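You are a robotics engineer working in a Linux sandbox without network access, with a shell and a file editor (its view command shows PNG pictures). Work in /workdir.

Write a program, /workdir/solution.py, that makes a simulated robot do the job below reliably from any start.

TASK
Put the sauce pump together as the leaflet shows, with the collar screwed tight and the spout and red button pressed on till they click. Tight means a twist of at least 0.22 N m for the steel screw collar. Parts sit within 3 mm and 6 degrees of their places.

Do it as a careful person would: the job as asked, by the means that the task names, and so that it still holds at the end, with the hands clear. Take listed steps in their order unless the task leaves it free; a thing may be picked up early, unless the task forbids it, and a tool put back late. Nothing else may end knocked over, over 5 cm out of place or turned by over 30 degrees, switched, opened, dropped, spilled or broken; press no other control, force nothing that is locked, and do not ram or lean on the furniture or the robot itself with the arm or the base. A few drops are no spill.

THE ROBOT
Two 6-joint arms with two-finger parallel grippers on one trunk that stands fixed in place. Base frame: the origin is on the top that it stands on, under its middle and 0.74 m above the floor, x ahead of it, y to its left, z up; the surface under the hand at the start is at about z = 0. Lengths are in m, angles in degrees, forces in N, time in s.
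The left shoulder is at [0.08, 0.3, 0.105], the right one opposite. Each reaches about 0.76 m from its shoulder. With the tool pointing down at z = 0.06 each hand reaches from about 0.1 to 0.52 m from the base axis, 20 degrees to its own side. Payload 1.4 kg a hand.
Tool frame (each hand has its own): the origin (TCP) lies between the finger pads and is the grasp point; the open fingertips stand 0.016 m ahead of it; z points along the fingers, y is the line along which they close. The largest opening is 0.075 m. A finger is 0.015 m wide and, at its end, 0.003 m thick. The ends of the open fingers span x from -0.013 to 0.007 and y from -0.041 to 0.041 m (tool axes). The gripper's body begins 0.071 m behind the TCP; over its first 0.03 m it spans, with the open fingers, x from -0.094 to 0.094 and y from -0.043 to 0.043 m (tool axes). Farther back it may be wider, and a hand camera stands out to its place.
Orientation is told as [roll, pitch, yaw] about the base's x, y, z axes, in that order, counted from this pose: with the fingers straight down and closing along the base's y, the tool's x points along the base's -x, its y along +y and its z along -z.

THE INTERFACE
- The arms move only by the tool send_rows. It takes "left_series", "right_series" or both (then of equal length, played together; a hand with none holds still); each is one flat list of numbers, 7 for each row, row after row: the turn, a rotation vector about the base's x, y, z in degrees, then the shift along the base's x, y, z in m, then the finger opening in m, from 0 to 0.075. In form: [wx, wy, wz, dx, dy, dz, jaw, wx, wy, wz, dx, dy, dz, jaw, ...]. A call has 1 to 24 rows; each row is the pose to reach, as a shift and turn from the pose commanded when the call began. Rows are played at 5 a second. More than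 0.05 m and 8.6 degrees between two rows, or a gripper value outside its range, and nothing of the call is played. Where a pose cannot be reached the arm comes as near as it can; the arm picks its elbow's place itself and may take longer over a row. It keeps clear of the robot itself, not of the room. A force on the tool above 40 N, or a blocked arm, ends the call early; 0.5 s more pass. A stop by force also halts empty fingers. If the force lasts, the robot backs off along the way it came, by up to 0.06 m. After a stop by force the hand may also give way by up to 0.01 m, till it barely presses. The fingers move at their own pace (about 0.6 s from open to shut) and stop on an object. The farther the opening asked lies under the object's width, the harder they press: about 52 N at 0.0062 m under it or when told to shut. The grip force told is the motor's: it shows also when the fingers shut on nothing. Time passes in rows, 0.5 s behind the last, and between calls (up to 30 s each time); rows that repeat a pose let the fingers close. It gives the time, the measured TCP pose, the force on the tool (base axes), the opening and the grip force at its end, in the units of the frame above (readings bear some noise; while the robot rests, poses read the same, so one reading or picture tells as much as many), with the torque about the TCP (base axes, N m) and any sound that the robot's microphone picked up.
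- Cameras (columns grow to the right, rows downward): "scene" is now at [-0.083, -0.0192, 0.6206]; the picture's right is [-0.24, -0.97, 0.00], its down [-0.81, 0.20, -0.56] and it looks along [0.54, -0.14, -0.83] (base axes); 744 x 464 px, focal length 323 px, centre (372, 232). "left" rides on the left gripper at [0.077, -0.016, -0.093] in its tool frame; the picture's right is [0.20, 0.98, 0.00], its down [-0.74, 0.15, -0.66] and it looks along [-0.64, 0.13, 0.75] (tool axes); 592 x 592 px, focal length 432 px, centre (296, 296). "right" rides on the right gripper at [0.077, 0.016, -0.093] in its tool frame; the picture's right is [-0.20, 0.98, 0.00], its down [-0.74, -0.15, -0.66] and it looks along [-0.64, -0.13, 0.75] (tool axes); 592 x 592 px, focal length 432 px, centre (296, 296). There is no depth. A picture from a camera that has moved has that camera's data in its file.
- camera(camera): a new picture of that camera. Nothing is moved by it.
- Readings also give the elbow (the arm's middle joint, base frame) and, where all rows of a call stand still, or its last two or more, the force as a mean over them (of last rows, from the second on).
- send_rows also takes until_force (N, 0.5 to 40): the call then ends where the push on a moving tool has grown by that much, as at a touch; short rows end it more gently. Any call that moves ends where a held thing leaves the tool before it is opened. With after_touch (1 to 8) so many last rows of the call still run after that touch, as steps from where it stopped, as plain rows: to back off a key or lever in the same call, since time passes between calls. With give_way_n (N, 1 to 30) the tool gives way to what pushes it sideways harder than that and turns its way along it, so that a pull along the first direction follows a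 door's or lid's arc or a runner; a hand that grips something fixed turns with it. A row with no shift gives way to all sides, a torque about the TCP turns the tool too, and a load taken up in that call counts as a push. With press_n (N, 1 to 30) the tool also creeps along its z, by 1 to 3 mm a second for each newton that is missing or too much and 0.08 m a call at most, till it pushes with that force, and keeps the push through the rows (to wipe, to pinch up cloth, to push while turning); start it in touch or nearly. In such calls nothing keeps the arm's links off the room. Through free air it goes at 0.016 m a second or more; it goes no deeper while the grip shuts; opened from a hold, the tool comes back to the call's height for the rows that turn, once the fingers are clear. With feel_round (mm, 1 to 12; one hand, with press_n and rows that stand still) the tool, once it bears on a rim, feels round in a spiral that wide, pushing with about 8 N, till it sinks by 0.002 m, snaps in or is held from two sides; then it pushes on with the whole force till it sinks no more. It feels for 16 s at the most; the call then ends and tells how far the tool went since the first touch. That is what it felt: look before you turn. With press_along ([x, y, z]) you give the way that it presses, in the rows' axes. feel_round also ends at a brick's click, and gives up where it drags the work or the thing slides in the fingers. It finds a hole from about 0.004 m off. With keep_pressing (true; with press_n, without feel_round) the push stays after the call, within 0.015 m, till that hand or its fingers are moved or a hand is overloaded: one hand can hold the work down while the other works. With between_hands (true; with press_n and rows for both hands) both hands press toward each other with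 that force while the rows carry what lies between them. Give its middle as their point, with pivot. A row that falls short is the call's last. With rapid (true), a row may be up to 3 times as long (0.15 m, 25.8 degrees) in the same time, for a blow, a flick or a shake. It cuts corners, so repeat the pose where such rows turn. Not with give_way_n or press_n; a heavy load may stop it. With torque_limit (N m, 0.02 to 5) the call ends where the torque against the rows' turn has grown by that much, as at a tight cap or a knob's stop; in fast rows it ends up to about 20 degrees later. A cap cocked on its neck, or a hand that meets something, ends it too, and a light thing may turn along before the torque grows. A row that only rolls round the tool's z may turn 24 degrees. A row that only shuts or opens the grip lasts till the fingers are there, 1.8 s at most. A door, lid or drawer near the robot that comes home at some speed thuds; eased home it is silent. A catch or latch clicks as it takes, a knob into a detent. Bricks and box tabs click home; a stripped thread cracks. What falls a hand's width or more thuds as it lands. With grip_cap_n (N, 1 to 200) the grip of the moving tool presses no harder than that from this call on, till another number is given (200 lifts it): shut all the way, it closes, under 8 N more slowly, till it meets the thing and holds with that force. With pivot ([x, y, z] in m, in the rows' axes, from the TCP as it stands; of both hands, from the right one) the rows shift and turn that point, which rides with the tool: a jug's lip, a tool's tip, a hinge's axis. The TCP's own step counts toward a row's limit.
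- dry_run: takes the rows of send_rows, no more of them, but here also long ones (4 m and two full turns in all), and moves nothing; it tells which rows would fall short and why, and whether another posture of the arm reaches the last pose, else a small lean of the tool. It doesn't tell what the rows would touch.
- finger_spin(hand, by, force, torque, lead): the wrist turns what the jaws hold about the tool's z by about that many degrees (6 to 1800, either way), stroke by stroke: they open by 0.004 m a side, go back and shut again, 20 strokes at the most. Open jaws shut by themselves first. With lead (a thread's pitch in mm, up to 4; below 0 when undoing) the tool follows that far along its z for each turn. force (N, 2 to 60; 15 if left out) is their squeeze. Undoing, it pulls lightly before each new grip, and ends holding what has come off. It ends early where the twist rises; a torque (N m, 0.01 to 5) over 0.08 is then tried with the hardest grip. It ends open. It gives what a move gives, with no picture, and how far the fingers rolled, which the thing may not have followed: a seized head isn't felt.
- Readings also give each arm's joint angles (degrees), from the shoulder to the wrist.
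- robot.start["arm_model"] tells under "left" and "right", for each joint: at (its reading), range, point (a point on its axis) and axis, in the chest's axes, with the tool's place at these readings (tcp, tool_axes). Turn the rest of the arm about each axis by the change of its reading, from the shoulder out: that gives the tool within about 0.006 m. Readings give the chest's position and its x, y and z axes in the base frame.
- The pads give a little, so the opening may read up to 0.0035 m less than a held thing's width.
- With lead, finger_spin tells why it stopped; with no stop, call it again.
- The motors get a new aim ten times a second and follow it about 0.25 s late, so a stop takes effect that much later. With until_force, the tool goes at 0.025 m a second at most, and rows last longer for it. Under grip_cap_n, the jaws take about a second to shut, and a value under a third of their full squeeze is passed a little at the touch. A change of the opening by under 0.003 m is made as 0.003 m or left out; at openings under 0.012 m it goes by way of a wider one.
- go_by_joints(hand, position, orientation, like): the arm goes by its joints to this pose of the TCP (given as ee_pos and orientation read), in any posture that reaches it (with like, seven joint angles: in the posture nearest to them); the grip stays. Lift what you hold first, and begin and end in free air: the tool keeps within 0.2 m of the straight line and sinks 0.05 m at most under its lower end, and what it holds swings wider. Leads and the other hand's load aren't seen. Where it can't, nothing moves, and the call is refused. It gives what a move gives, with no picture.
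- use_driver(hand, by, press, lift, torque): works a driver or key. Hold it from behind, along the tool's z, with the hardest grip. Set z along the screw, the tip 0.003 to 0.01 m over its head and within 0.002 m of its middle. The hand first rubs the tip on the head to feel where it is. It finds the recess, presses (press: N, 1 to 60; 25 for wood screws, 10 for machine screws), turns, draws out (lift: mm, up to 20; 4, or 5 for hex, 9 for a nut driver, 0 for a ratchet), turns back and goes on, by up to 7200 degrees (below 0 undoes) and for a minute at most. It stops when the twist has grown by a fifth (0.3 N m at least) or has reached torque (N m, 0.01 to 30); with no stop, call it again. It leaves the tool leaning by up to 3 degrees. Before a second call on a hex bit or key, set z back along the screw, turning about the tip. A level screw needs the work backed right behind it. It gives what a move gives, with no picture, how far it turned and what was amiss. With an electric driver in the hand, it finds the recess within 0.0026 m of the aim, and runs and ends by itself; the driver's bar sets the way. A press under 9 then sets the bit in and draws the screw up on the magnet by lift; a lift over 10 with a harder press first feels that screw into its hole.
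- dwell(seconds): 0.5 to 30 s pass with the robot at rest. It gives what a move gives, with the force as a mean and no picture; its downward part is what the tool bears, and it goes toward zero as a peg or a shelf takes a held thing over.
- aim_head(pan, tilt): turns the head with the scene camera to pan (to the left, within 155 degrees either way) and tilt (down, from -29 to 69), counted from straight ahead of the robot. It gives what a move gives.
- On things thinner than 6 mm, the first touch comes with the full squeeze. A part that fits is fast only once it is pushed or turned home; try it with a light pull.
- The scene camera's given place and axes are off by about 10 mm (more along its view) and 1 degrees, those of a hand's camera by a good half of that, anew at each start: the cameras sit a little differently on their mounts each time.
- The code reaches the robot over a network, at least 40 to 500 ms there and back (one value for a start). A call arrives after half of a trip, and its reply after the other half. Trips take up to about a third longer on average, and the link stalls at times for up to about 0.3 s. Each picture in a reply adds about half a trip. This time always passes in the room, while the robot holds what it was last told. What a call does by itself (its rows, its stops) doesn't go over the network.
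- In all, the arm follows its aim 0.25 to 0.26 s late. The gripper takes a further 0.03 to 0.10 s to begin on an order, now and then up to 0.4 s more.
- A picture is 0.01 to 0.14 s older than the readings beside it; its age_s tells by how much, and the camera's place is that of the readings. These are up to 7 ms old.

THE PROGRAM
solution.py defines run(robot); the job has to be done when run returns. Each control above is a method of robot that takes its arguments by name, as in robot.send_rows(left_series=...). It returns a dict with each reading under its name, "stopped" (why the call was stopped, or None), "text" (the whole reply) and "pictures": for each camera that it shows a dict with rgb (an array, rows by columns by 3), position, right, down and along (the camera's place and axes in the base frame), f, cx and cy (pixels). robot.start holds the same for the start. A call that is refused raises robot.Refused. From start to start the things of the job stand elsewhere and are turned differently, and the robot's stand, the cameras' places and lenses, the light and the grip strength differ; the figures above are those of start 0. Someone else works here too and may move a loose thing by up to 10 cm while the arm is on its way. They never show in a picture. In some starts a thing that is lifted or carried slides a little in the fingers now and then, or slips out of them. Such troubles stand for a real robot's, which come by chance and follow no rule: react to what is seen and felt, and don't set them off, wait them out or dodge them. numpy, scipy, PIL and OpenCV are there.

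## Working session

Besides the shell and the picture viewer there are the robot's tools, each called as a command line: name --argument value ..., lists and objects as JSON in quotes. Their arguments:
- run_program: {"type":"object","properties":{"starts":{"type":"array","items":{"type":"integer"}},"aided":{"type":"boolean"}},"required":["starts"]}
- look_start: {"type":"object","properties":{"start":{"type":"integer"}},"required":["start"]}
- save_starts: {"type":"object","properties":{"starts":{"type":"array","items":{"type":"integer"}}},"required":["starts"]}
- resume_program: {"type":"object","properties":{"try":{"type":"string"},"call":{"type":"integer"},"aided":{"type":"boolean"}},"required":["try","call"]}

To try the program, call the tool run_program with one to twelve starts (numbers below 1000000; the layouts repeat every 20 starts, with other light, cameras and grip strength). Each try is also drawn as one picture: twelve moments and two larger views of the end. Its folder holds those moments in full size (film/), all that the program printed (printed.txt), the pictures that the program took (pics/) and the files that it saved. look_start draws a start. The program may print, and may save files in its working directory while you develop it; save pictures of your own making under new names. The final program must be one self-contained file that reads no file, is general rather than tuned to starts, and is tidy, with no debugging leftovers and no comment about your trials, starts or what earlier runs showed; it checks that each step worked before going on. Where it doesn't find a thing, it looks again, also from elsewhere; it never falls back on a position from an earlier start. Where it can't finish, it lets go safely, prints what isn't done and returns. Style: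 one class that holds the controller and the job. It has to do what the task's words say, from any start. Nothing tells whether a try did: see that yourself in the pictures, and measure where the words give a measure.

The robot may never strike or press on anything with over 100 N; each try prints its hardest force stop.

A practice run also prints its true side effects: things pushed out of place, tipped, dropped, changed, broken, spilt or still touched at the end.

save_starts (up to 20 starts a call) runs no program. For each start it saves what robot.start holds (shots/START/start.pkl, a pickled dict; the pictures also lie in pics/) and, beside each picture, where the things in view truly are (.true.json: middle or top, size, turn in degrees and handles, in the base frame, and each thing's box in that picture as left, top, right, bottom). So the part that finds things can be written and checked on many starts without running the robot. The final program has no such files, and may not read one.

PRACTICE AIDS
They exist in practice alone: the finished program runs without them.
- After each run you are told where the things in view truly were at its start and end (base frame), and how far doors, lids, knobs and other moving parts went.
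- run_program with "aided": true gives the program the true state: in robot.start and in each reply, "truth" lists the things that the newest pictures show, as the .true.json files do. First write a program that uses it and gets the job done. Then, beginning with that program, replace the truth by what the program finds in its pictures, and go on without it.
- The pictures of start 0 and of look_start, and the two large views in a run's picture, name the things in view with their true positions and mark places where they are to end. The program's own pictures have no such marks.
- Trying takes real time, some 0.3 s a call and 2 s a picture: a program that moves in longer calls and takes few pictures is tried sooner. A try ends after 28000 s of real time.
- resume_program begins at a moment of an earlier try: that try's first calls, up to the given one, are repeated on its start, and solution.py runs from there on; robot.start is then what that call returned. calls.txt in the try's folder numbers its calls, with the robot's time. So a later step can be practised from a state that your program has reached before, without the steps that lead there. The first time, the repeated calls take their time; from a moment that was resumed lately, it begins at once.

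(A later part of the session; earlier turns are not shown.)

```bash
cd /workdir && cat src/b_vision.py
```

```text
# ------------------------------------------------------------------------------------------- pictures

def told_pose(picture):
    axes = np.array([picture["right"], picture["down"], picture["along"]]).T
    return pose(picture["position"], Rotation.from_matrix(axes).as_matrix())


def new_view(camera, picture):
    """A picture ready for use. Its cover holds the depth at which the robot's arms hide the room."""
    rgb = np.asarray(picture["rgb"], np.float32)
    return SimpleNamespace(camera=camera, rgb=rgb, told=told_pose(picture), focal=picture["f"], layers={}, coiling=None,
                           centre=np.array([picture["cx"], picture["cy"]]) - 0.5,
                           cover=np.full(rgb.shape[:2], 9, np.float32))


def layer(make):
    """Keep what a function makes of a view with that view."""
    def kept(view, *arguments):
        if (make, arguments) not in view.layers:
            view.layers[make, arguments] = make(view, *arguments)
        return view.layers[make, arguments]
    return kept


def blur(image, sigma):
    return cv2.GaussianBlur(image, (0, 0), sigma)


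def disc(radius):
    return cv2.getStructuringElement(cv2.MORPH_ELLIPSE, (2 * int(radius) + 1,) * 2)


def rounded(value):
    """The nearest power of the root of two, so that like sizes share their tables."""
    return 2 ** (np.round(2 * np.log2(value)) / 2)


def slopes(image):
    return [np.atleast_3d(cv2.Sobel(image, cv2.CV_32F, *order)) / 8 for order in ((1, 0), (0, 1))]


def sample(image, spots):
    flat = spots.astype(np.float32).reshape(-1, spots.shape[-2], 2)
    values = cv2.remap(image, flat, None, cv2.INTER_LINEAR, borderMode=cv2.BORDER_REPLICATE)
    return values.reshape(spots.shape[:-1] + values.shape[2:])


def pixels(view, points):
    """Where points, given in the camera's frame, show in the picture."""
    return view.centre + view.focal * points[..., :2] / np.maximum(points[..., 2:], 0.001)


def in_sight(view, points):
    spots = pixels(view, points)
    inside = ((spots > 4) & (spots < 2 * view.centre - 4)).all(-1) & (points[..., 2] > 0.02)
    spots = np.where(inside[..., None], np.round(spots), 0).astype(int)
    return inside & (points[..., 2] < view.cover[spots[..., 1], spots[..., 0]])


def zoom(view, frame):
    """Pixels for each mm at a thing, given in the camera's frame."""
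    return rounded(view.focal / max(norm(frame[:3, 3]), 0.08) / 1000)


@layer
def tone(view):
    return blur(16 * np.sqrt(view.rgb + 4), 0.7)


@layer
def coils(view, scale):
    """Near 1 where strong edges lie close together, as on the spring; where its direction is known, only those across it."""
    across, down = slopes(tone(view))
    strength = np.hypot(across, down) if view.coiling is None else np.abs(across * view.coiling[0] + down * view.coiling[1])
    busy = cv2.morphologyEx(ramp(strength.mean(2), 3, 10), cv2.MORPH_CLOSE, disc(1 + 2.5 * scale))
    return cv2.morphologyEx(busy, cv2.MORPH_OPEN, disc(1 + 6 * scale))


@layer
def edge_image(view, spring, scale):
    return blur(coils(view, scale), 0.5 + scale)[..., None] * np.float32(100 + 100 * scale) if spring else tone(view)


@layer
def grain(view, spring, scale, sigma):
    """The edges' direction as cosine and sine of the double angle, fading where there is no clear edge."""
    across, down = slopes(blur(edge_image(view, spring, scale), sigma / 2))
    field = np.stack([(across ** 2 - down ** 2).sum(2), 2 * (across * down).sum(2)], 2)
    field /= (across ** 2 + down ** 2).sum(2, keepdims=True) + np.float32(40 / max(sigma, 1))
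    return blur(field, sigma)


@layer
def colours(view):
    """How well each pixel suits each of the things' colours, from 0 to 1."""
    red, green, blue = cv2.split(blur(view.rgb, 0.6))
    top = np.maximum(np.maximum(red, green), blue)
    out = {"red": ramp((red - np.maximum(green, blue)) / (red + 20), 0.15, 0.35),
           "green": ramp((green - (red + blue) / 2) / (green + 20), 0.07, 0.14),
           "blue": ramp((blue - red) / (blue + 20), 0.27, 0.45),
           "black": ramp(top / np.percentile(top, 70), 0.56, 0.4)}
    out["pale"] = 1 - np.maximum.reduce(list(out.values()))
    out["steel"] = 1 - np.maximum(np.maximum(out["red"], out["blue"]), (out["black"] + out["green"]) / 2)
    return {name: image.astype(np.float32) for name, image in out.items()}


COLOUR = {"board": "green", "leaflet": "pale", "jar": "steel", "lid": "black", "barrel": "pale", "rest": "pale",
          "ball": "steel", "spring": "steel", "piston": "blue", "collar": "steel", "spout": "black", "button": "red"}


def suits(view, name, scale):
    return colours(view)[COLOUR[name]] * coils(view, scale) if name == "spring" else colours(view)[COLOUR[name]]


def cover_hull(view, points, margin):
    """Note that the convex body round these points, given in the camera's frame, hides what is behind it."""
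    if points[:, 2].min() > 0.005:
        hull = cv2.convexHull(np.clip(pixels(view, points), -9000, 9000).round().astype(np.int32))
        mask = cv2.fillConvexPoly(np.zeros(view.cover.shape, np.uint8), hull, 1)
        cv2.polylines(mask, [hull], True, 1, 1 + 2 * int(margin))
        view.cover[(mask > 0) & (view.cover > points[:, 2].mean())] = points[:, 2].mean()


def cover_beads(view, centres, radii):
    for centre, spot, radius in zip(centres, pixels(view, centres), radii):
        if centre[2] > radius + 0.02 and np.abs(spot).max() < 3000:
            mask = np.zeros(view.cover.shape, np.uint8)
            cv2.circle(mask, spot.round().astype(int), int(2 + view.focal * radius / centre[2]), 1, -1)
            view.cover[(mask > 0) & (view.cover > centre[2])] = centre[2]


# ------------------------------------------------------------------------------------------- outlines

def hidden(name, eye, points):
    """Which points the thing hides from the eye, all given in the thing's frame."""
    out = np.zeros(len(points), bool)
    for piece in SHAPES[name] if name != "ball" else ():
        start = within(piece, points)
        ray = within(piece, eye) - start + 1e-9
        low = np.array([-piece.a - piece.radius, -piece.b - piece.radius, piece.low]) + 0.0003
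        high = np.array([piece.a + piece.radius, piece.b + piece.radius, piece.high]) - 0.0003
        ends = np.array([low - start, high - start]) / ray
        enter, leave = np.maximum(ends.min(0).max(1), 0), np.minimum(ends.max(0).min(1), 1)
        hit = np.flatnonzero(leave > enter)
        if len(hit):
            inside = start[hit, :2] + np.linspace(enter[hit], leave[hit], 9)[..., None] * ray[hit, :2]
            out[hit] |= (norm(np.maximum(np.abs(inside) - (piece.a, piece.b), 0), axis=2) < piece.radius - 0.0003).any(0)
    return out


def outline(name, eye, step):
    """Points on the edges and contours of a thing that an eye sees, and the directions of the lines there."""
    if name == "ball":
        round_about = rim(0.008, 0, 0, step)[1]
        ray = unit(eye - middle(name))
        axes = np.array([unit(np.cross(ray, Z)), np.cross(ray, unit(np.cross(ray, Z)))])
        return middle(name) + 0.008 * round_about @ axes, np.cross(ray, round_about @ axes)
    points, lines = [], []
    for piece in SHAPES[name]:
        here, along = [], []
        rims = [(piece.radius, piece.high), (piece.bore, piece.high), (piece.radius, piece.low)]
        for radius, height in rims[:3 if piece.high - piece.low > 0.0015 else 2]:
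            if radius:
                ring, normals = rim(radius, piece.a, piece.b, step)
                here.append(at_height(ring, height))
                along.append(at_height(normals[:, ::-1] * (-1, 1), 0))
        heights = np.linspace(piece.low, piece.high, 2 * int((piece.high - piece.low) / step) + 1)[1::2]
        for corner, side in product(set(product((piece.a, -piece.a), (piece.b, -piece.b))), (1, -1)):
            ray = within(piece, eye)[:2] - corner
            angle = np.arctan2(ray[1], ray[0]) + side * np.arccos(min(piece.radius / norm(ray), 1))
            normal = np.array([np.cos(angle), np.sin(angle)])
            if (normal * corner >= 0).all():
                here.append(np.c_[np.tile(corner + piece.radius * normal, (len(heights), 1)), heights])
                along.append(np.tile(Z, (len(heights), 1)))
        points.append(without(piece, np.vstack(here)))
        lines.append(without(piece, np.vstack(along)) - without(piece, np.zeros(3)))
    points, lines = np.vstack(points), np.vstack(lines)
    shown = ~hidden(name, eye, points)
    if name == "spring":  # only its silhouette counts
        facing = (points - middle(name)) * (eye - points)
        shown &= (facing[:, :2].sum(1) < 1e-6) | (facing[:, 2] < 0)
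    return points[shown], lines[shown]


def unhidden(view, seen, name, points):
    """Which points of a thing show, with all things' poses given in the camera's frame."""
    points = carry(seen[name], points)
    shown, ray = in_sight(view, points), unit(carry(seen[name], middle(name)))
    for other, frame in seen.items():
        near = norm(np.cross(carry(frame, middle(other)), ray)) < size(other) + 1.5 * size(name)
        if near and other not in (name, "board"):
            back = inv(frame)
            shown &= ~hidden(other, back[:3, 3], carry(back, points))
    return shown


def traced(view, seen, name):
    """A thing's visible outline: the points in its own frame, their pixels, and the normals in the picture."""
    frame = seen[name]
    spacing = (2.5 if view.camera == "scene" else 4) * (3 if name in ("board", "leaflet") else 1)
    points, lines = outline(name, inv(frame)[:3, 3], spacing / zoom(view, frame) / 1000)
    shown = unhidden(view, seen, name, points)
    points, lines = points[shown], lines[shown]
    spots = pixels(view, carry(frame, points))
    along = unit(pixels(view, carry(frame, points + lines * 1e-4)) - spots)
    return points, spots, along[:, ::-1] * (1, -1)


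def agreement(field, spots, normals):
    """How well the picture's edges run along an outline at each of its points, from -1 to 1."""
    doubled = np.c_[normals[:, 0] ** 2 - normals[:, 1] ** 2, 2 * normals[:, 0] * normals[:, 1]]
    return (sample(field, spots) * doubled).sum(-1)


def nearest_edges(image, spots, normals, reach):
    """For each outline point, the offset along its normal to the best edge within reach, and its strength."""
    steps = np.arange(-reach - 2, reach + 3)
    across = spots[:, None] + steps[:, None] * normals[:, None]
    profile = sum(np.atleast_3d(sample(image, across + side * normals[:, None, ::-1] * (1, -1))) for side in (-1.5, 0, 1.5))
    slope = norm(profile[:, 2:] - profile[:, :-2], axis=2) / 6
    before, here, after = slope[:, :-2], slope[:, 1:-1], slope[:, 2:]
    peak = (here >= before) & (here > after)
    offset = steps[2:-2] + peak * (before - after) / np.minimum(before - 2 * here + after, -1e-6) / 2
    best = np.arange(len(spots)), (peak * here / (here + 8) * np.exp(-1.4 * (offset / reach) ** 2)).argmax(1)
    return offset[best], (here * peak)[best]


def misfit_colour(view, seen, name, frames):
    """The share of a thing's visible surface that has the wrong colour, for each pose in the camera's frame."""
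    points = core(name)
    points = points[unhidden(view, seen, name, points)]
    if not len(points):
        return 0
    return 1 - sample(suits(view, name, zoom(view, seen[name])), pixels(view, carry(frames, points))).mean(-1)


def evidence(view, seen, name, frames, blurred_by):
    """How much speaks for a thing standing at each of several nearby poses, given in the camera's frame."""
    points, _, normals = traced(view, seen, name)
    if len(points) < 6:
        return np.zeros(len(frames))
    scale = zoom(view, seen[name])
    field = grain(view, name == "spring", scale if name == "spring" else 0, rounded(max(blurred_by * scale, 0.8)))
    fit = agreement(field, pixels(view, carry(frames, points)), normals).mean(-1)
    par = 0.2 if COLOUR[name] in ("pale", "steel", "green") else -0.05
    return len(points) * (fit - par - 0.7 * misfit_colour(view, seen, name, frames))


def support(view, seen, name):
    """The share of a thing's visible outline that lies on edges of the picture, and the number of its points.

    Edges that run only one way may belong to anything, so the direction with the least support limits the share.
    """
    _, spots, normals = traced(view, seen, name)
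    if len(spots) < 6:
        return 0, 0
    scale = zoom(view, seen[name])
    source = (True, scale) if name == "spring" else (False, 0)
    slack = 1 + scale * (1 if name == "spring" else 0.25)
    offset, strength = nearest_edges(edge_image(view, *source), spots, normals, int(slack + 1.5))
    along = agreement(grain(view, *source, 1), spots + offset[:, None] * normals, normals)
    good = ramp(np.abs(offset), slack + 0.5, slack - 0.5) * ramp(strength, 1, 3) * ramp(along, 0, 0.2)
    facing = (normals @ spin(Z, np.arange(0, 180, 15))[:, :2, 0].T) ** 4
    share = min(good.mean(), 2 * ((good @ facing + 3 * good.mean()) / (facing.sum(0) + 3)).min())
    return share * (1 - ramp(misfit_colour(view, seen, name, seen[name]), 0.25, 0.9)), len(spots)


def adjust(layout, spreads, names, reaches, start):
    """Fit unknowns of the given spreads so that the named things' outlines fall on the pictures' edges.

    layout turns stacks of trial values, keyed like spreads, into views with the things' poses in their cameras' frames.
    """
    spread = np.concatenate(list(spreads.values()))
    cuts = np.cumsum([len(values) for values in spreads.values()])[:-1]
    state = np.concatenate([start.get(key, 0 * values) for key, values in spreads.items()]) / np.maximum(spread, 1e-9)
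    probes = np.eye(len(spread) + 1)[:, 1:] / 1000
    for reach in reaches:
        rows = [np.zeros((0, len(spread) + 2))]
        for view, stacks in layout(dict(zip(spreads, np.split((state + probes) * spread, cuts, 1)))):
            stacks = {name: np.broadcast_to(frames, (len(probes), 4, 4)) for name, frames in stacks.items()}
            seen = {name: frames[0] for name, frames in stacks.items()}
            for name in names:
                points, spots, normals = traced(view, seen, name)
                if len(points):
                    image = edge_image(view, name == "spring", zoom(view, seen[name]) if name == "spring" else 0)
                    near = max(2, reach // 2) if view.camera == "scene" else reach
                    moved = ((pixels(view, carry(stacks[name][1:], points)) - spots) * normals).sum(-1).T * 1000
                    offset, strength = nearest_edges(image, spots, normals, near)
                    scatter = max(near / 4, 0.6) * (3 if name == "spring" else 1)
                    rows.append(np.c_[moved / scatter, offset / scatter, strength])
        rows, change = np.vstack(rows), np.zeros(len(spread))
        slope, offset, strength = rows[:, :-2], rows[:, -2], rows[:, -1]
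        for softness in (4, 2, 1.5, 1.5, 1.5):
            weight = strength / (strength + 6) / (1 + ((offset - slope @ change) / softness) ** 2) ** 2 / 3
            change = np.linalg.solve(slope.T @ (slope * weight[:, None]) + np.eye(len(spread)), slope.T @ (weight * offset) - state)
        state += change
    return dict(zip(spreads, np.split(state * spread, cuts)))


def finger_misfit(view, mount, opening, spots):
    """The distance in pixels from these spots to the fingers' outline, as a camera on this mount sees it."""
    gaps = []
    for finger in pixels(view, carry(inv(mount), finger_corners(opening)[:, :-1].reshape(-1, 3))).reshape(2, -1, 4, 2):
        for corners in np.concatenate([finger[:-1], finger[1:]], 1):
            hull = corners[cv2.convexHull(corners.astype(np.float32), returnPoints=False)[:, 0]]
            normals = unit(np.roll(hull, -1, 0) - hull)[:, ::-1] * (1, -1)
            gaps.append((spots @ normals.T - (normals * hull).sum(1)).max(1))
    return np.min(gaps, 0)


def find_mount(view, told, opening):
    """Where a hand camera truly sits on its tool, from the outline of the dark fingers on a light ground."""
    light = blur(view.rgb.max(2), 0.6)
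    level = cv2.threshold(light.astype(np.uint8), 0, 1, cv2.THRESH_OTSU)[0]
    labels = cv2.connectedComponents(cv2.morphologyEx(np.uint8(light < level), cv2.MORPH_OPEN, disc(2)))[1]
    fingers = np.isin(labels, labels[-150:-30]) & (labels > 0)
    spots = np.vstack(cv2.findContours(np.uint8(fingers), cv2.RETR_LIST, cv2.CHAIN_APPROX_NONE)[0])[::3, 0].astype(float)
    spots = spots[((spots > (5, 120)) & (spots < 2 * view.centre - (5, 120))).all(1)]
    normals = unit(sample(np.dstack(slopes(light)), spots))
    offset, strength = nearest_edges(light, spots, normals, 3)
    spots = (spots + offset[:, None] * normals)[strength > 8]
    spread, state = np.array([0.005] * 3 + [0.4] * 3), np.zeros(6)
    for scatter in (30, 15, 8, 4, 2, 1):
        def residuals(trial):
            gap = finger_misfit(view, nudged(told, trial * spread), opening, spots) / scatter
            return np.r_[0.6 * gap / np.sqrt(1 + gap ** 2), trial]
        state = least_squares(residuals, state, max_nfev=8).x
    return nudged(told, state * spread), np.mean(np.abs(residuals(state)[:-6]) < 0.4)


def on_level(view, eye, spots, height):
    """Where the rays through these pixels meet a level plane."""
    rays = at_height((spots - view.centre) / view.focal, 1) @ eye[:3, :3].T
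    return eye[:3, 3] + rays * ((height - eye[2, 3]) / rays[:, 2:])


def square(step, count):
    """Level shifts of up to so many steps each way."""
    steps = step * np.arange(-count, count + 1)
    return at_height(np.array(list(product(steps, steps))), 0)


def attitudes(name, board, place, fineness, toppled=False):
    """The ways in which a thing may rest near a place: upright, lying, tipped over the board's edge, or even toppled."""
    upright = spin(Z, np.arange(0, PERIOD.get(name, 1), fineness))
    depth, outward = board_edge(board, place)
    floors = {BOARD_TOP * (depth + slack > 0) for slack in (-0.015, 0.015)}
    turns = [(turn, floor) for turn in upright for floor in floors]
    for fall in [spin(Y, SLENDER[name])] if name in SLENDER else TOPPLED.get(name, ()) if toppled else ():
        turns += [(turn, floor) for turn in spin(Z, np.arange(0, 360, fineness)) @ fall for floor in floors]
    if -size(name) - 0.02 < depth < 0.02:
        tips = {"jar": (9,), "lid": (9,), "spout": (16,), "collar": (21,), "button": (30,)}.get(name, (30, 42, 54, 66))
        turns += [(spin(np.cross(Z, outward), tip) @ turn, 0) for turn in upright for tip in tips if name not in ("ball", "rest")]
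    return [laid(name, pose(turn=turn), floor) for turn, floor in turns]


def can_rest(name, frame, things):
    """Whether a thing could stay in this pose: borne by the board or the table, and inside nothing else."""
    points = carry(frame, np.vstack(skin(name)))
    depth = board_edge(things["board"], carry(frame, middle(name)))[0]
    sunk = (floor_under(things["board"], points, 0.005) - points[:, 2]).max() + SHAPES[name][0].low
    borne = depth > -0.012 if lowest(name, frame) > BOARD_TOP / 2 else depth < 0.004 and sunk < 0.005
    from_foot = np.abs(np.abs(points) - arm_foot("left"))[:, :2]
    clear = norm(from_foot, axis=1).min() > 0.055 and (from_foot > FOOT_PLATE).any(1).all()
    behind = within(SHAPES["leaflet"][0], carry(inv(things["leaflet"]) @ frame, middle(name)))
    clear &= behind[2] > 0 or abs(behind[1]) > SHAPES["leaflet"][0].b
    return borne and clear and all(distance(other, carry(inv(things[other]), points)).min() > -0.008
                                   for other in things if other not in (name, "board"))


def unexplained(view, seen):
    """Which pixels show neither the arms, nor a known thing, nor the board's green edge."""
    mask, green = np.uint8(view.cover < 1), cv2.dilate(np.uint8(colours(view)["green"] > 0.5), disc(2))
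    for name, frame in seen.items():
        for points in skin(name):
            points = carry(frame, points)
            if (points[:, 2] > 0.02).any():
                spots = np.clip(pixels(view, points), -9000, 9000).round().astype(np.int32)
                if name == "board":
                    for ring in np.split(spots, 2):
                        mask |= cv2.polylines(0 * green, [cv2.convexHull(ring)], True, 1, 3) & green
                else:
                    cv2.fillConvexPoly(mask, cv2.convexHull(spots), 1)
    return cv2.dilate(mask, disc(3)) == 0
```

```bash
cd /workdir && cat src/c_motion.py src/d_see.py
```

```text
# ------------------------------------------------------------------------------------------ the robot

def stance(hand, swing, reach, height, lean, roll=0):
    """A tool pose told from the arm's foot; swing and roll count towards the other arm."""
    swing, roll = -SIDE[hand] * swing, -SIDE[hand] * roll
    return pose(arm_foot(hand) + spin(Z, swing) @ (reach * X) + height * Z, tool_turn(swing, lean) @ spin(Z, roll))


PARKED, TUCKED = (0, 0.26, 0.35, 53), (0, 0.15, 0.24, 35)
SURVEY = ((25, 0.22, 0.24, 27, 0), (65, 0.24, 0.23, 27, 40), (62, 0.43, 0.25, 38, 0), (45, 0.31, 0.22, 23, -40))
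LOOKOUTS = ((-30, 0.18, 0.2, 20, 80), (-10, 0.22, 0.2, 15, 100), (10, 0.22, 0.2, 15, 100), (70, 0.18, 0.2, 30, 100),
            (70, 0.4, 0.2, 20, 0), (60, 0.28, 0.2, 15, -20), (20, 0.28, 0.2, 15, 20))
BACK_OFF, LIFT = pose(-0.06 * Z), pose(0.025 * Z)
WORK_PLACE = (0.28, 0)
HOVER = 0.02
BLOCKED = 0.008  # a hand that stays so far from its goal has met something
CLEAR = 20  # how clearly a thing has to show for a search to end
NECK = 0.137 * Z
MAST = beads((0, 0, 0.03), (-0.06, 0, 0.5), 10, 0.085)
STIFFNESS = np.radians([80, 80, 80, 10, 10, 10])  # N m for each degree
FRICTION = np.array([0.1, 0.18, 0.18, 0.16, 0.16, 0.12])
FINDING_ORDER = ("lid", "jar", "button", "piston", "spout", "barrel", "collar", "rest", "spring")
LANDMARKS = ("board", "leaflet")
SCENE_SPREAD = np.array([0.01, 0.01, 0.015, 1, 1, 1])
ARM_SPREAD = np.array([1, 0.7, 0.7, 5, 1, 3, 0.003, 0.003, 0.003])
PLAY_SPREAD = np.array([0.001, 0.001, 0.001, 0.3, 0.3, 0.3])
DRIFT_SPREAD = np.array([0.5, 0.3, 0.3, 0.4, 0.4, 0.4, 0.002, 0.002, 0.002])
PUMP_SPREAD = np.array([0.003, 0.003, 0, 0, 0, 2])
SEAT_SPREAD = np.array([0.002, 0.002, 0.003, 2, 2, 2])
THREAD, PITCH = 0.0095, 0.003
TIGHT = 0.36  # N m: the twist asked for, with a margin for the joints' friction


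class PumpBuilder:
    """Holds what is known of the arms and the things, and does the job."""

    def __init__(self, robot):
        self.robot, self.reading = robot, robot.start
        self.opening = dict.fromkeys(SIDE, OPEN)
        self.first_joints = {hand: self.joints(hand) for hand in SIDE}
        self.trim = {hand: np.zeros(9) for hand in SIDE}  # six joint offsets and a shift of the arm
        self.calibrated = dict(self.trim)  # the trim that suits all postures
        self.told_mount = {hand: inv(self.read_tool(hand)) @ told_pose(robot.start["pictures"][hand]) for hand in SIDE}
        self.mount = {"scene": np.eye(4), **self.told_mount}
        self.aimed = dict(self.first_joints)  # the joint readings that each arm was last sent to
        self.heading = dict.fromkeys(SIDE, np.zeros(6))  # the way that each joint last turned
        self.things = {}  # name: pose
        self.refuted = {}  # name: places where a close look didn't show the thing
        self.misses = []  # the hands and tool poses with which taking a part went wrong
        self.daring = 0  # how much nearer than usual a hand may come to its own arm
        self.built = []  # the names of the parts that are in their places
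        self.load = None  # the hand that holds a part, its name, and its pose in the tool frame
        self.onlookers = tuple(SIDE)  # the two cameras that see the pump's top
        self.label_vote = 0  # how surely the jar's label is on the side where its pose has it
        self.clicks = 0
        self.failures = 0  # at the present part
        self.chance = np.random.default_rng(0)

    # ---- readings and true poses

    def act(self, control, **arguments):
        self.reading = getattr(self.robot, control)(**arguments)
        self.clicks += any(sound in self.reading.get("heard", "") for sound in ("click", "snap"))
        if self.load and self.reading[self.load.hand + "_width"] < 0.6 * self.load.width - 0.001:
            hand, name, self.load = self.load.hand, self.load.name, None
            raise RuntimeError(f"the {name} slipped out of the {hand} hand")
        return self.reading["stopped"] or "out of reach" in self.reading["text"]

    def read_tool(self, hand):
        turn = Rotation.from_euler("xyz", self.reading[hand + "_orientation"], degrees=True).as_matrix()
        return pose(self.reading[hand + "_ee_pos"], turn @ tool_turn(0, 0))

    def joints(self, hand):
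        return inverse(pose(-arm_foot(hand)) @ self.read_tool(hand))

    def shift(self, hand, trim):
        """The shift that goes with an arm's joint offsets, which leave the start place of the tool about as read."""
        first = self.first_joints[hand]
        return trim[..., 6:] + (forward(first)[0] - forward(first + trim[..., :6])[0])[..., :3, 3]

    def arm(self, hand, joints, step=0):
        """The true tool pose and the true ends of the links at these joint readings."""
        trim = self.trim[hand] + step
        shift, (tool, ends) = self.shift(hand, trim), forward(joints + trim[..., :6])
        shares = np.repeat([0, 0.5, 1], [5, 2, 3])[:, None]
        return pose(arm_foot(hand) + shift) @ tool, arm_foot(hand) + ends + shift[..., None, :] * shares

    def tool(self, hand):
        return self.arm(hand, self.joints(hand))[0]

    def solve(self, hand, tool):
        """The joint readings at which the tool truly has this pose."""
        return inverse(pose(-arm_foot(hand) - self.shift(hand, self.trim[hand])) @ tool) - self.trim[hand][:6]

    # ---- moves

    def play(self, hand, joints, touching=False, **options):
        """Go through these joint readings, one for each row. Tells whether the robot stopped early.

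        In free air the rows count from where the tool has got to, which makes up for the arm's sag; in touch they
        count from its last aim. Friction holds each joint back by a little, so one that turns round is given that more.
        """
        if np.isnan(joints).any():
            raise RuntimeError(f"the {hand} hand can't reach that far")
        joints = np.clip(joints, JOINT_LOW, JOINT_HIGH)
        joints = joint_way([self.aimed[hand] if touching else self.joints(hand), *joints, joints[-1]], 0.036)[1:]
        for first in range(0, len(joints), 24):
            start = self.aimed[hand] if touching or first else self.joints(hand)
            aims, before = np.array(joints[first:first + 24]), self.heading[hand]
            self.aimed[hand] = aims[-1].copy()
            for aim, change in zip(aims, np.diff([start, *aims], axis=0)):
                self.heading[hand] = np.where(np.abs(change) > 0.08, np.sign(change), self.heading[hand])
                aim += (self.heading[hand] - before) * FRICTION
            now, aims = forward(start)[0], forward(aims)[0]
            rows = np.c_[vector_of(aims @ inv(now)), (aims - now)[:, :3, 3], np.full(len(aims), self.opening[hand])]
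            if self.act("send_rows", **{hand + "_series": rows.ravel().tolist()}, **options):
                self.heading[hand], self.aimed[hand] = np.zeros(6), self.joints(hand)
                self.tell(hand, 'STOPPED')  # dev
                return True
        return False

    def line(self, hand, tools, step, turn=7):
        """Joint readings, a step and a turn apart at the most, that take the tool along straight lines through these poses."""
        way = [tools[0]]
        for goal in tools[1:]:
            count = 1 + int(max(norm((goal - way[-1])[:3, 3]) / step, norm(vector_of(goal @ inv(way[-1]))) / turn))
            way.extend(between(way[-1], goal, np.arange(1, count + 1) / count))
        return self.solve(hand, np.array(way[1:]))

    def glide(self, hand, goal, step=0.025):
        """Move the tool in a straight line through free air."""
        return self.play(hand, self.line(hand, [self.tool(hand), goal], step))

    def press(self, hand, joints, point, force=0, **options):
        """Go through these joint readings in touch, with one of the tool's points bearing straight down.

        The joints are springs, so each one's aim is set beyond its place by its share of the force.
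        """
        places = carry(self.arm(hand, joints[:, None] + np.eye(7)[:, 1:] / 1000)[0], point)
        levers = np.degrees(places[:, :1, 2] - places[:, 1:, 2]) * 1000
        return self.play(hand, joints + levers * force / STIFFNESS, True, **options)

    def relax(self, hand, weight=0):
        """Stop pushing, or stop bearing a weight, where the hand has got to."""
        self.press(hand, self.joints(hand)[None].repeat(2, 0), np.zeros(3), weight)

    def settle(self, hand, goal, point=(0, 0, 0), within=0.0009, step=0.006):
        """Bring the tool to a pose, and go on correcting till one of its points is near enough. Tells how far off it ends."""
        for _ in range(7):
            self.glide(hand, goal, step)
            miss = norm(carry(goal - self.tool(hand), point) * (1, 1, 0.6))
            if not within < miss < BLOCKED:
                break
        return miss


    # ---- seeing

    def look(self, camera):
        view = new_view(camera, self.robot.camera(camera=camera)["pictures"][camera])
        view.joints = {hand: self.joints(hand) for hand in SIDE}
        view.openings = {hand: self.reading[hand + "_width"] for hand in SIDE}
        view.play = np.zeros(6)
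        view.n = getattr(self.robot, 'n', 0)  # dev
        self.cover(view)
        if self.load and self.load.name == "spring":
            ends = carry(self.seen(view)["spring"], [0 * Z, 0.05 * Z])
            if abs(unit(ends[1] - ends[0]) @ unit(ends[0])) < 0.7:
                view.coiling = np.float32(unit(np.diff(pixels(view, ends), axis=0)[0]))
        return view

    def eye(self, view, steps):
        """The true pose of a view's camera, with trial steps of the calibration and of this view alone."""
        still = np.zeros(6)
        if view.camera == "scene":
            return view.told @ nudged(self.mount["scene"], steps.get("scene", still))
        tool = self.arm(view.camera, view.joints[view.camera], steps.get(view.camera, 0))[0]
        return nudged(tool, view.play + steps.get(id(view), still)) @ self.mount[view.camera]

    def cover(self, view):
        """Mark where the arms are in the way."""
        view.cover[:] = 9
        back = inv(self.eye(view, {}))
        for hand in SIDE:
            tool, ends = self.arm(hand, view.joints[hand])
            for finger in carry(back @ tool, finger_corners(view.openings[hand]).reshape(-1, 3)).reshape(2, -1, 4, 3):
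                for corners in np.concatenate([finger[:-1], finger[1:]], 1):
                    cover_hull(view, corners, 3 if hand == view.camera else 4)
            if hand == view.camera:
                view.cover[-100:] = 0
            else:
                for frame, beads_here in ((tool, body_beads(hand)), (np.eye(4), link_beads(ends))):
                    cover_beads(view, carry(back @ frame, beads_here[:, :3]), np.minimum(beads_here[:, 3] + 0.003, 0.045))

    def moved(self, steps):
        """The things' poses after these steps. What is loose stays on its ground, what is built goes with the pump."""
        frames = dict(self.things)
        for name in frames.keys() & steps.keys():
            frames[name] = nudged(frames[name], steps[name], middle(name))
            if name not in self.built:
                frames[name] = laid(name, frames[name], lowest(name, self.things[name]))
        if "pump" in steps:
            shift = nudged(self.things["jar"], steps["pump"], NECK) @ inv(self.things["jar"])
            frames.update({name: shift @ frames[name] for name in self.built})
        return frames

    def regripped(self, steps):
        """The held part's pose in the tool frame after these steps."""
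        return nudged(self.load.grip, steps.get(self.load.name, np.zeros(6)), inv(self.load.grip)[:3, 3])

    def seen(self, view, steps=None):
        """The poses of all things in the frame of a view's camera."""
        steps = steps or {}
        frames = self.moved(steps)
        if self.load:
            hand = self.load.hand
            frames[self.load.name] = self.arm(hand, view.joints[hand], steps.get(hand, 0))[0] @ self.regripped(steps)
        back = inv(self.eye(view, steps))
        return {name: back @ frame for name, frame in frames.items()}

    def freedom(self, name, shift=0.01):
        """How far a thing's pose may be off, in place and turn."""
        if self.load and name == self.load.name:
            return np.array([0.004, 0.001, 0.004, 1.5, 4, 1.5]) * {"spout": (1, 1, 1, 4, 1, 4), "ball": 0}.get(name, 1)
        if name in self.built:
            return np.array([0.0003, 0.0003, 0.0005, 0.3, 0.3, 1.5 if name == "lid" else 0.3]) * (name != "jar")
        tip = 10 * (10 < abs(slant(self.things[name]) - 90) < 88)
        return np.array([shift, shift, 0, tip, tip, 10])

    def estimate(self, views, names, reaches, more, start):
        """The steps that fit the named things, and any more unknowns, to the views."""
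        spreads = {**{name: self.freedom(name) for name in names}, **more}
        return adjust(lambda trial: [(view, self.seen(view, trial)) for view in views], spreads, names, reaches, start)

    def fit(self, views, names, reaches, more=None, starts=({},)):
        """Fit from each of the starts, and take over the result that the views bear out best."""
        results = [self.estimate(views, names, reaches, more or {}, start) for start in starts]
        steps = max(results, key=lambda result: self.shows(views, names, result)[0] if len(results) > 1 else 0)
        self.things = self.moved(steps)
        self.mount["scene"] = nudged(self.mount["scene"], steps.get("scene", np.zeros(6)))
        self.trim = {hand: self.trim[hand] + steps.get(hand, 0) for hand in SIDE}
        if self.load:
            self.load.grip = self.regripped(steps)
        for view in views:
            view.play = view.play + steps.get(id(view), 0)

    def shows(self, views, names, steps=None):
        """The share of these things' outlines that the views bear out, and the number of points looked at."""
        shares, counts = np.array([support(view, self.seen(view, steps), name) for view in views for name in names]).T
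        return shares @ counts / max(counts.sum(), 1), counts.sum()

    def likely_places(self, name, view, count):
        """Where on and round the board a view has unexplained edges with a thing's colour."""
        places = np.array(list(product(np.arange(-0.25, 0.25, 0.005), np.arange(-0.5, 0.5, 0.005), [BOARD_TOP])))
        places = carry(self.things["board"], places) + middle(name)
        points = carry(inv(self.eye(view, {})), places)
        shown = in_sight(view, points) & (places[:, 0] > 0.08) & (np.abs(places[:, 1]) < 0.56)
        if shown.any():
            scale = zoom(view, pose(np.median(points[shown], 0)))
            free = unexplained(view, self.seen(view)) + np.float32(0.15)
            busy = ramp(norm(np.dstack(slopes(tone(view) - blur(tone(view), 4))), axis=2), 3, 9)
            cue = blur(busy * free, 4 * scale) * suits(view, name, scale) * free
            width = {"jar": 35, "lid": 25, "barrel": 14}.get(name, 9)
            score = sample(blur(cue, width * scale), pixels(view, points)[None])[0] * shown
            for _ in range(count):
                if score.max() > 0.02:
                    yield places[score.argmax()]
                    score *= norm(places - places[score.argmax()], axis=1) > 0.025 + size(name) / 3

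    def guesses(self, name, view, near):
        """Poses in which a thing may rest, near a pose or wherever a view suggests, the likeliest first."""
        step = 0.0015 + 0.043 * size(name)
        shifts, best = pose(square(step, 12 if name in ("barrel", "piston") else 8)), {}
        seen, eye = self.seen(view), self.eye(view, {})
        count = {"collar": 16, "jar": 3, "lid": 3, "button": 3}.get(name, 7)
        for index, place in enumerate(self.likely_places(name, view, count) if near is None else [carry(near, middle(name))]):
            for attitude in attitudes(name, self.things["board"], place, np.degrees(2 * step / size(name)), self.failures > 0):
                centre, ray = carry(attitude, middle(name)), place - eye[:3, 3]
                base = pose(place + ray * (centre - place)[2] / ray[2] - centre) @ attitude
                score = evidence(view, {**seen, name: inv(eye) @ base}, name, inv(eye) @ shifts @ base, 640 * step)
                kind = index, lowest(name, attitude) > 0.006, slant(attitude) // 12, slant(attitude) > 80 and bearing(attitude[:3, 2]) // 120
                if score.max() > best.get(kind, (-np.inf,))[0]:
                    best[kind] = score.max(), shifts[score.argmax()] @ base
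        ranked = [frame for _, frame in sorted(best.values(), key=lambda guess: -guess[0])]
        return (frame for frame in [near] * (near is not None) + ranked if self.credible(name, frame))

    def credible(self, name, frame):
        """Whether a thing can rest in this pose, and hasn't been looked for there in vain."""
        centre = carry(frame, middle(name))
        return can_rest(name, frame, self.things) and all(norm(centre - place) > 0.02 for place in self.refuted.get(name, ()))

    def refute(self, name, frame):
        """Note that a thing isn't to be had where it was taken to be."""
        self.things.pop(name, None)
        self.refuted.setdefault(name, []).append(carry(frame, middle(name)))

    def find(self, name, views, near=None, least=10):
        """Search the first view for a thing and check the guesses in all views. Tells how clearly it shows, or 0."""
        self.things.pop(name, None)
        results = [(0, None)]
        for guess in list(islice(self.guesses(name, views[0], near), 8)):
            self.things[name] = guess
            self.fit(views, [name], (12, 8, 4, 3))
            share, count = self.shows(views, [name])
            frame = self.things.pop(name)
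            if share > 0.45 and self.credible(name, frame):
                results.append((count * (share - 0.35) * (1.1 if slant(frame) < 1 else 1) * (3 if name == "ball" else 1), frame))
        weight, frame = max(results, key=lambda result: result[0])
        self.note = round(weight)  # dev
        self.say('find', name, views[0].camera, round(weight), frame is not None and frame[:3, 3] * 1000)  # dev
        if weight < least:
            return 0
        self.things[name] = frame
        if name == "jar":
            self.label_vote = 0
            self.read_label(views)
        return weight

    def read_label(self, views):
        """Turn the jar's pose round if these and earlier views have its label on the other side."""
        patch = np.array(list(product(np.linspace(-0.03, 0.03, 9), [-0.0505], np.linspace(0.05, 0.07, 5))))
        vote = self.label_vote
        for view, side in product(views, (1, -1)):
            seen, points = self.seen(view), patch * (1, side, 1)
            facing = max(-side * unit(inv(seen["jar"])[:3, 3] - points[22])[1] - 0.1, 0)
            red = sample(colours(view)["red"], pixels(view, carry(seen["jar"], points))[None])[0]
            vote += side * facing * ((red - 0.2) * unhidden(view, seen, "jar", points)).mean()
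        if vote < 0:
            self.things["jar"] = self.things["jar"] @ turned(Z, 180)
        self.label_vote = abs(vote)

    def find_board(self, view):
        """The board, whose known size also corrects the scene camera, and the leaflet behind it."""
        green = cv2.morphologyEx(np.uint8(colours(view)["green"] > 0.5), cv2.MORPH_OPEN, disc(2))
        _, labels, stats, _ = cv2.connectedComponentsWithStats(green)
        areas = stats[:, cv2.CC_STAT_AREA] * (np.arange(len(stats)) > 0)
        spots = np.argwhere(np.isin(labels, np.flatnonzero(areas > max(areas.max() / 10, 500))))[:, ::-1]
        if not len(spots):
            return False
        centre, _, angle = cv2.minAreaRect(on_level(view, view.told, spots, BOARD_TOP)[:, :2].astype(np.float32))
        self.things["board"] = pose((*centre, 0), spin(Z, wrapped(angle, 90)))
        self.fit([view], ["board"], (20, 12, 6, 4), {"scene": SCENE_SPREAD})
        seen, back, trials = self.seen(view), inv(self.eye(view, {})), []
        for side, yaw in product((-0.2, 0, 0.2), range(-12, 13, 3)):
            base = pose(self.things["board"][:3, 3] + (0.18, side, 0), spin(Z, yaw))
            frames = pose(square(0.006, 17)) @ base
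            score = evidence(view, {**seen, "leaflet": back @ base}, "leaflet", back @ frames, 4)
            trials.append((score.max(), frames[score.argmax()]))
        self.things["leaflet"] = max(trials, key=lambda trial: trial[0])[1]
        self.fit([view], ["board", "leaflet"], (10, 6, 4), {"scene": SCENE_SPREAD})
        return self.shows([view], ["board"])[0] > 0.4

    def search(self, views, names, spreads, blurred_by, count=500):
        """Search at random, ever more finely, for the steps under which the views show the named things."""
        spread = np.concatenate(list(spreads.values()))
        cuts = np.cumsum([len(values) for values in spreads.values()])[:-1]
        best = np.zeros((1, len(spread)))
        for width, softness in ((1, 1), (0.5, 0.75), (0.3, 0.55), (0.15, 0.35), (0.08, 0.2)):
            trials = np.vstack([best, self.chance.choice(best, count) + width * self.chance.normal(size=(count, len(spread)))])
            steps, score = dict(zip(spreads, np.split(trials * spread, cuts, 1))), -(trials ** 2).sum(1) / 4
            for view in views:
                stacks = {name: np.broadcast_to(frames, (len(trials), 4, 4)) for name, frames in self.seen(view, steps).items()}
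                seen = {name: frames[0] for name, frames in stacks.items()}
                score += sum(evidence(view, seen, name, stacks[name], softness * blurred_by) * (1 + 2 * (name in LANDMARKS))
                             for name in names)
            best = trials[np.argsort(-score)[:15]]
        return dict(zip(spreads, np.split(best[0] * spread, cuts)))

    def rough_trim(self, views):
        """Search for an arm's joint offsets: steps under which its views show the known things, or None."""
        hand, names = views[0].camera, list(self.things)
        spread = ARM_SPREAD + np.r_[1, np.zeros(5), 0.01, 0.01, 0]
        spreads = {hand: spread} | dict.fromkeys(names, np.zeros(6)) | {id(view): PLAY_SPREAD for view in views}
        for _ in range(4):
            steps = self.estimate(views, names, (16, 12, 8, 5, 4), spreads, self.search(views, names, {hand: spread}, 14, 1500))
            shares, counts = np.transpose([self.shows([view], names, steps) for view in views])
            self.note += [shares.round(2)]  # dev
            if (counts > 40).sum() > 2 and shares[counts > 40].min() > 0.4:
                return {key: step for key, step in steps.items() if key not in names}
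        return None

    def register(self, view):
        """Correct what is known of a hand's pose, for the posture that it has now, by the things in its view."""
        names, spreads = [name for name in self.things if name != "spring"], {view.camera: DRIFT_SPREAD}
        things, starts = self.things, ({}, self.search([view], names, spreads, 6))
        self.fit([view], names, (10, 7, 5, 3), {name: self.freedom(name) / 10 for name in names} | spreads, starts)
        self.things = things

    def find_pump(self, views, shift, turn):
        """Search the first view for the pump, which may have been shifted and turned by about so much."""
        spreads = {"pump": np.array([shift, shift, 0, 0, 0, turn])}
        starts = {}, *(self.search(views[:1], self.built, spreads, 8 + 200 * shift, 2000) for _ in range(3))
        self.fit(views, self.built, (12, 8, 5, 3), spreads, starts)

    def fit_pump(self, views, names, more=None):
        """Fit the pump, the named parts and the hands' poses to close views. Tells how well the pump shows in them."""
        spreads = dict.fromkeys(SIDE, DRIFT_SPREAD / 2) | dict.fromkeys(LANDMARKS, PLAY_SPREAD)
        self.fit(views, [*names, *self.built, *LANDMARKS], (6, 4, 3, 3, 2), spreads | {"pump": PUMP_SPREAD} | (more or {}))
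        return self.shows(views, self.built)[0]

    def review(self, views):
        """Find anew what the views don't show in its known place; the first is searched. Tells whether a thing moved."""
        before = dict(self.things)
        if self.built and self.missed(views[0], self.built):
            self.find_pump(views, 0.055, 20)
            share, count = self.shows(views, self.built)
            self.say('pump missed', round(share, 2), count, (self.things['jar'] - before['jar'])[:3, 3] * 1000)  # dev
            if share < 0.45 or count < 80:
                self.things = dict(before)
        for name in FINDING_ORDER:
            if name in before and name not in self.built and self.missed(views[0], [name]) and not self.find(name, views):
                self.things[name] = before[name]
        if "ball" in self.things.keys() - set(self.built) and norm((before["ball"] - before.get("rest", 0))[:2, 3]) < 0.008:
            self.things["ball"] = self.things["rest"] @ inv(before["rest"]) @ before["ball"]
        return not all(same_place(name, before[name], self.things[name]) for name in before)

    def missed(self, view, names):
        """Whether a view should show these things, and doesn't."""
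        slack = {view.camera: SCENE_SPREAD / 20} if view.camera == "scene" else {}
        share, count = self.shows([view], names, self.estimate([view], names, (4, 4), slack, {}))
        return count > 12 and share < 0.35

    def calibrate(self, scene, views):
        """Fit both arms' joint offsets, the scene camera and the known things to all these views at once."""
        start = {}
        self.note = []  # dev
        for hand in SIDE:
            start.update(self.rough_trim([view for view in views if view.camera == hand]) or {})
            if hand not in start:
                return False
        spreads = {name: self.freedom(name, 0.05) for name in self.things} | {id(view): PLAY_SPREAD for view in views}
        spreads |= {"scene": SCENE_SPREAD, "left": ARM_SPREAD, "right": ARM_SPREAD}
        self.fit([scene, *views], list(self.things), (8, 6, 4, 3, 3), spreads, [start])
        self.calibrated = dict(self.trim)
        for view in (scene, *views):
            self.cover(view)
        return True
```

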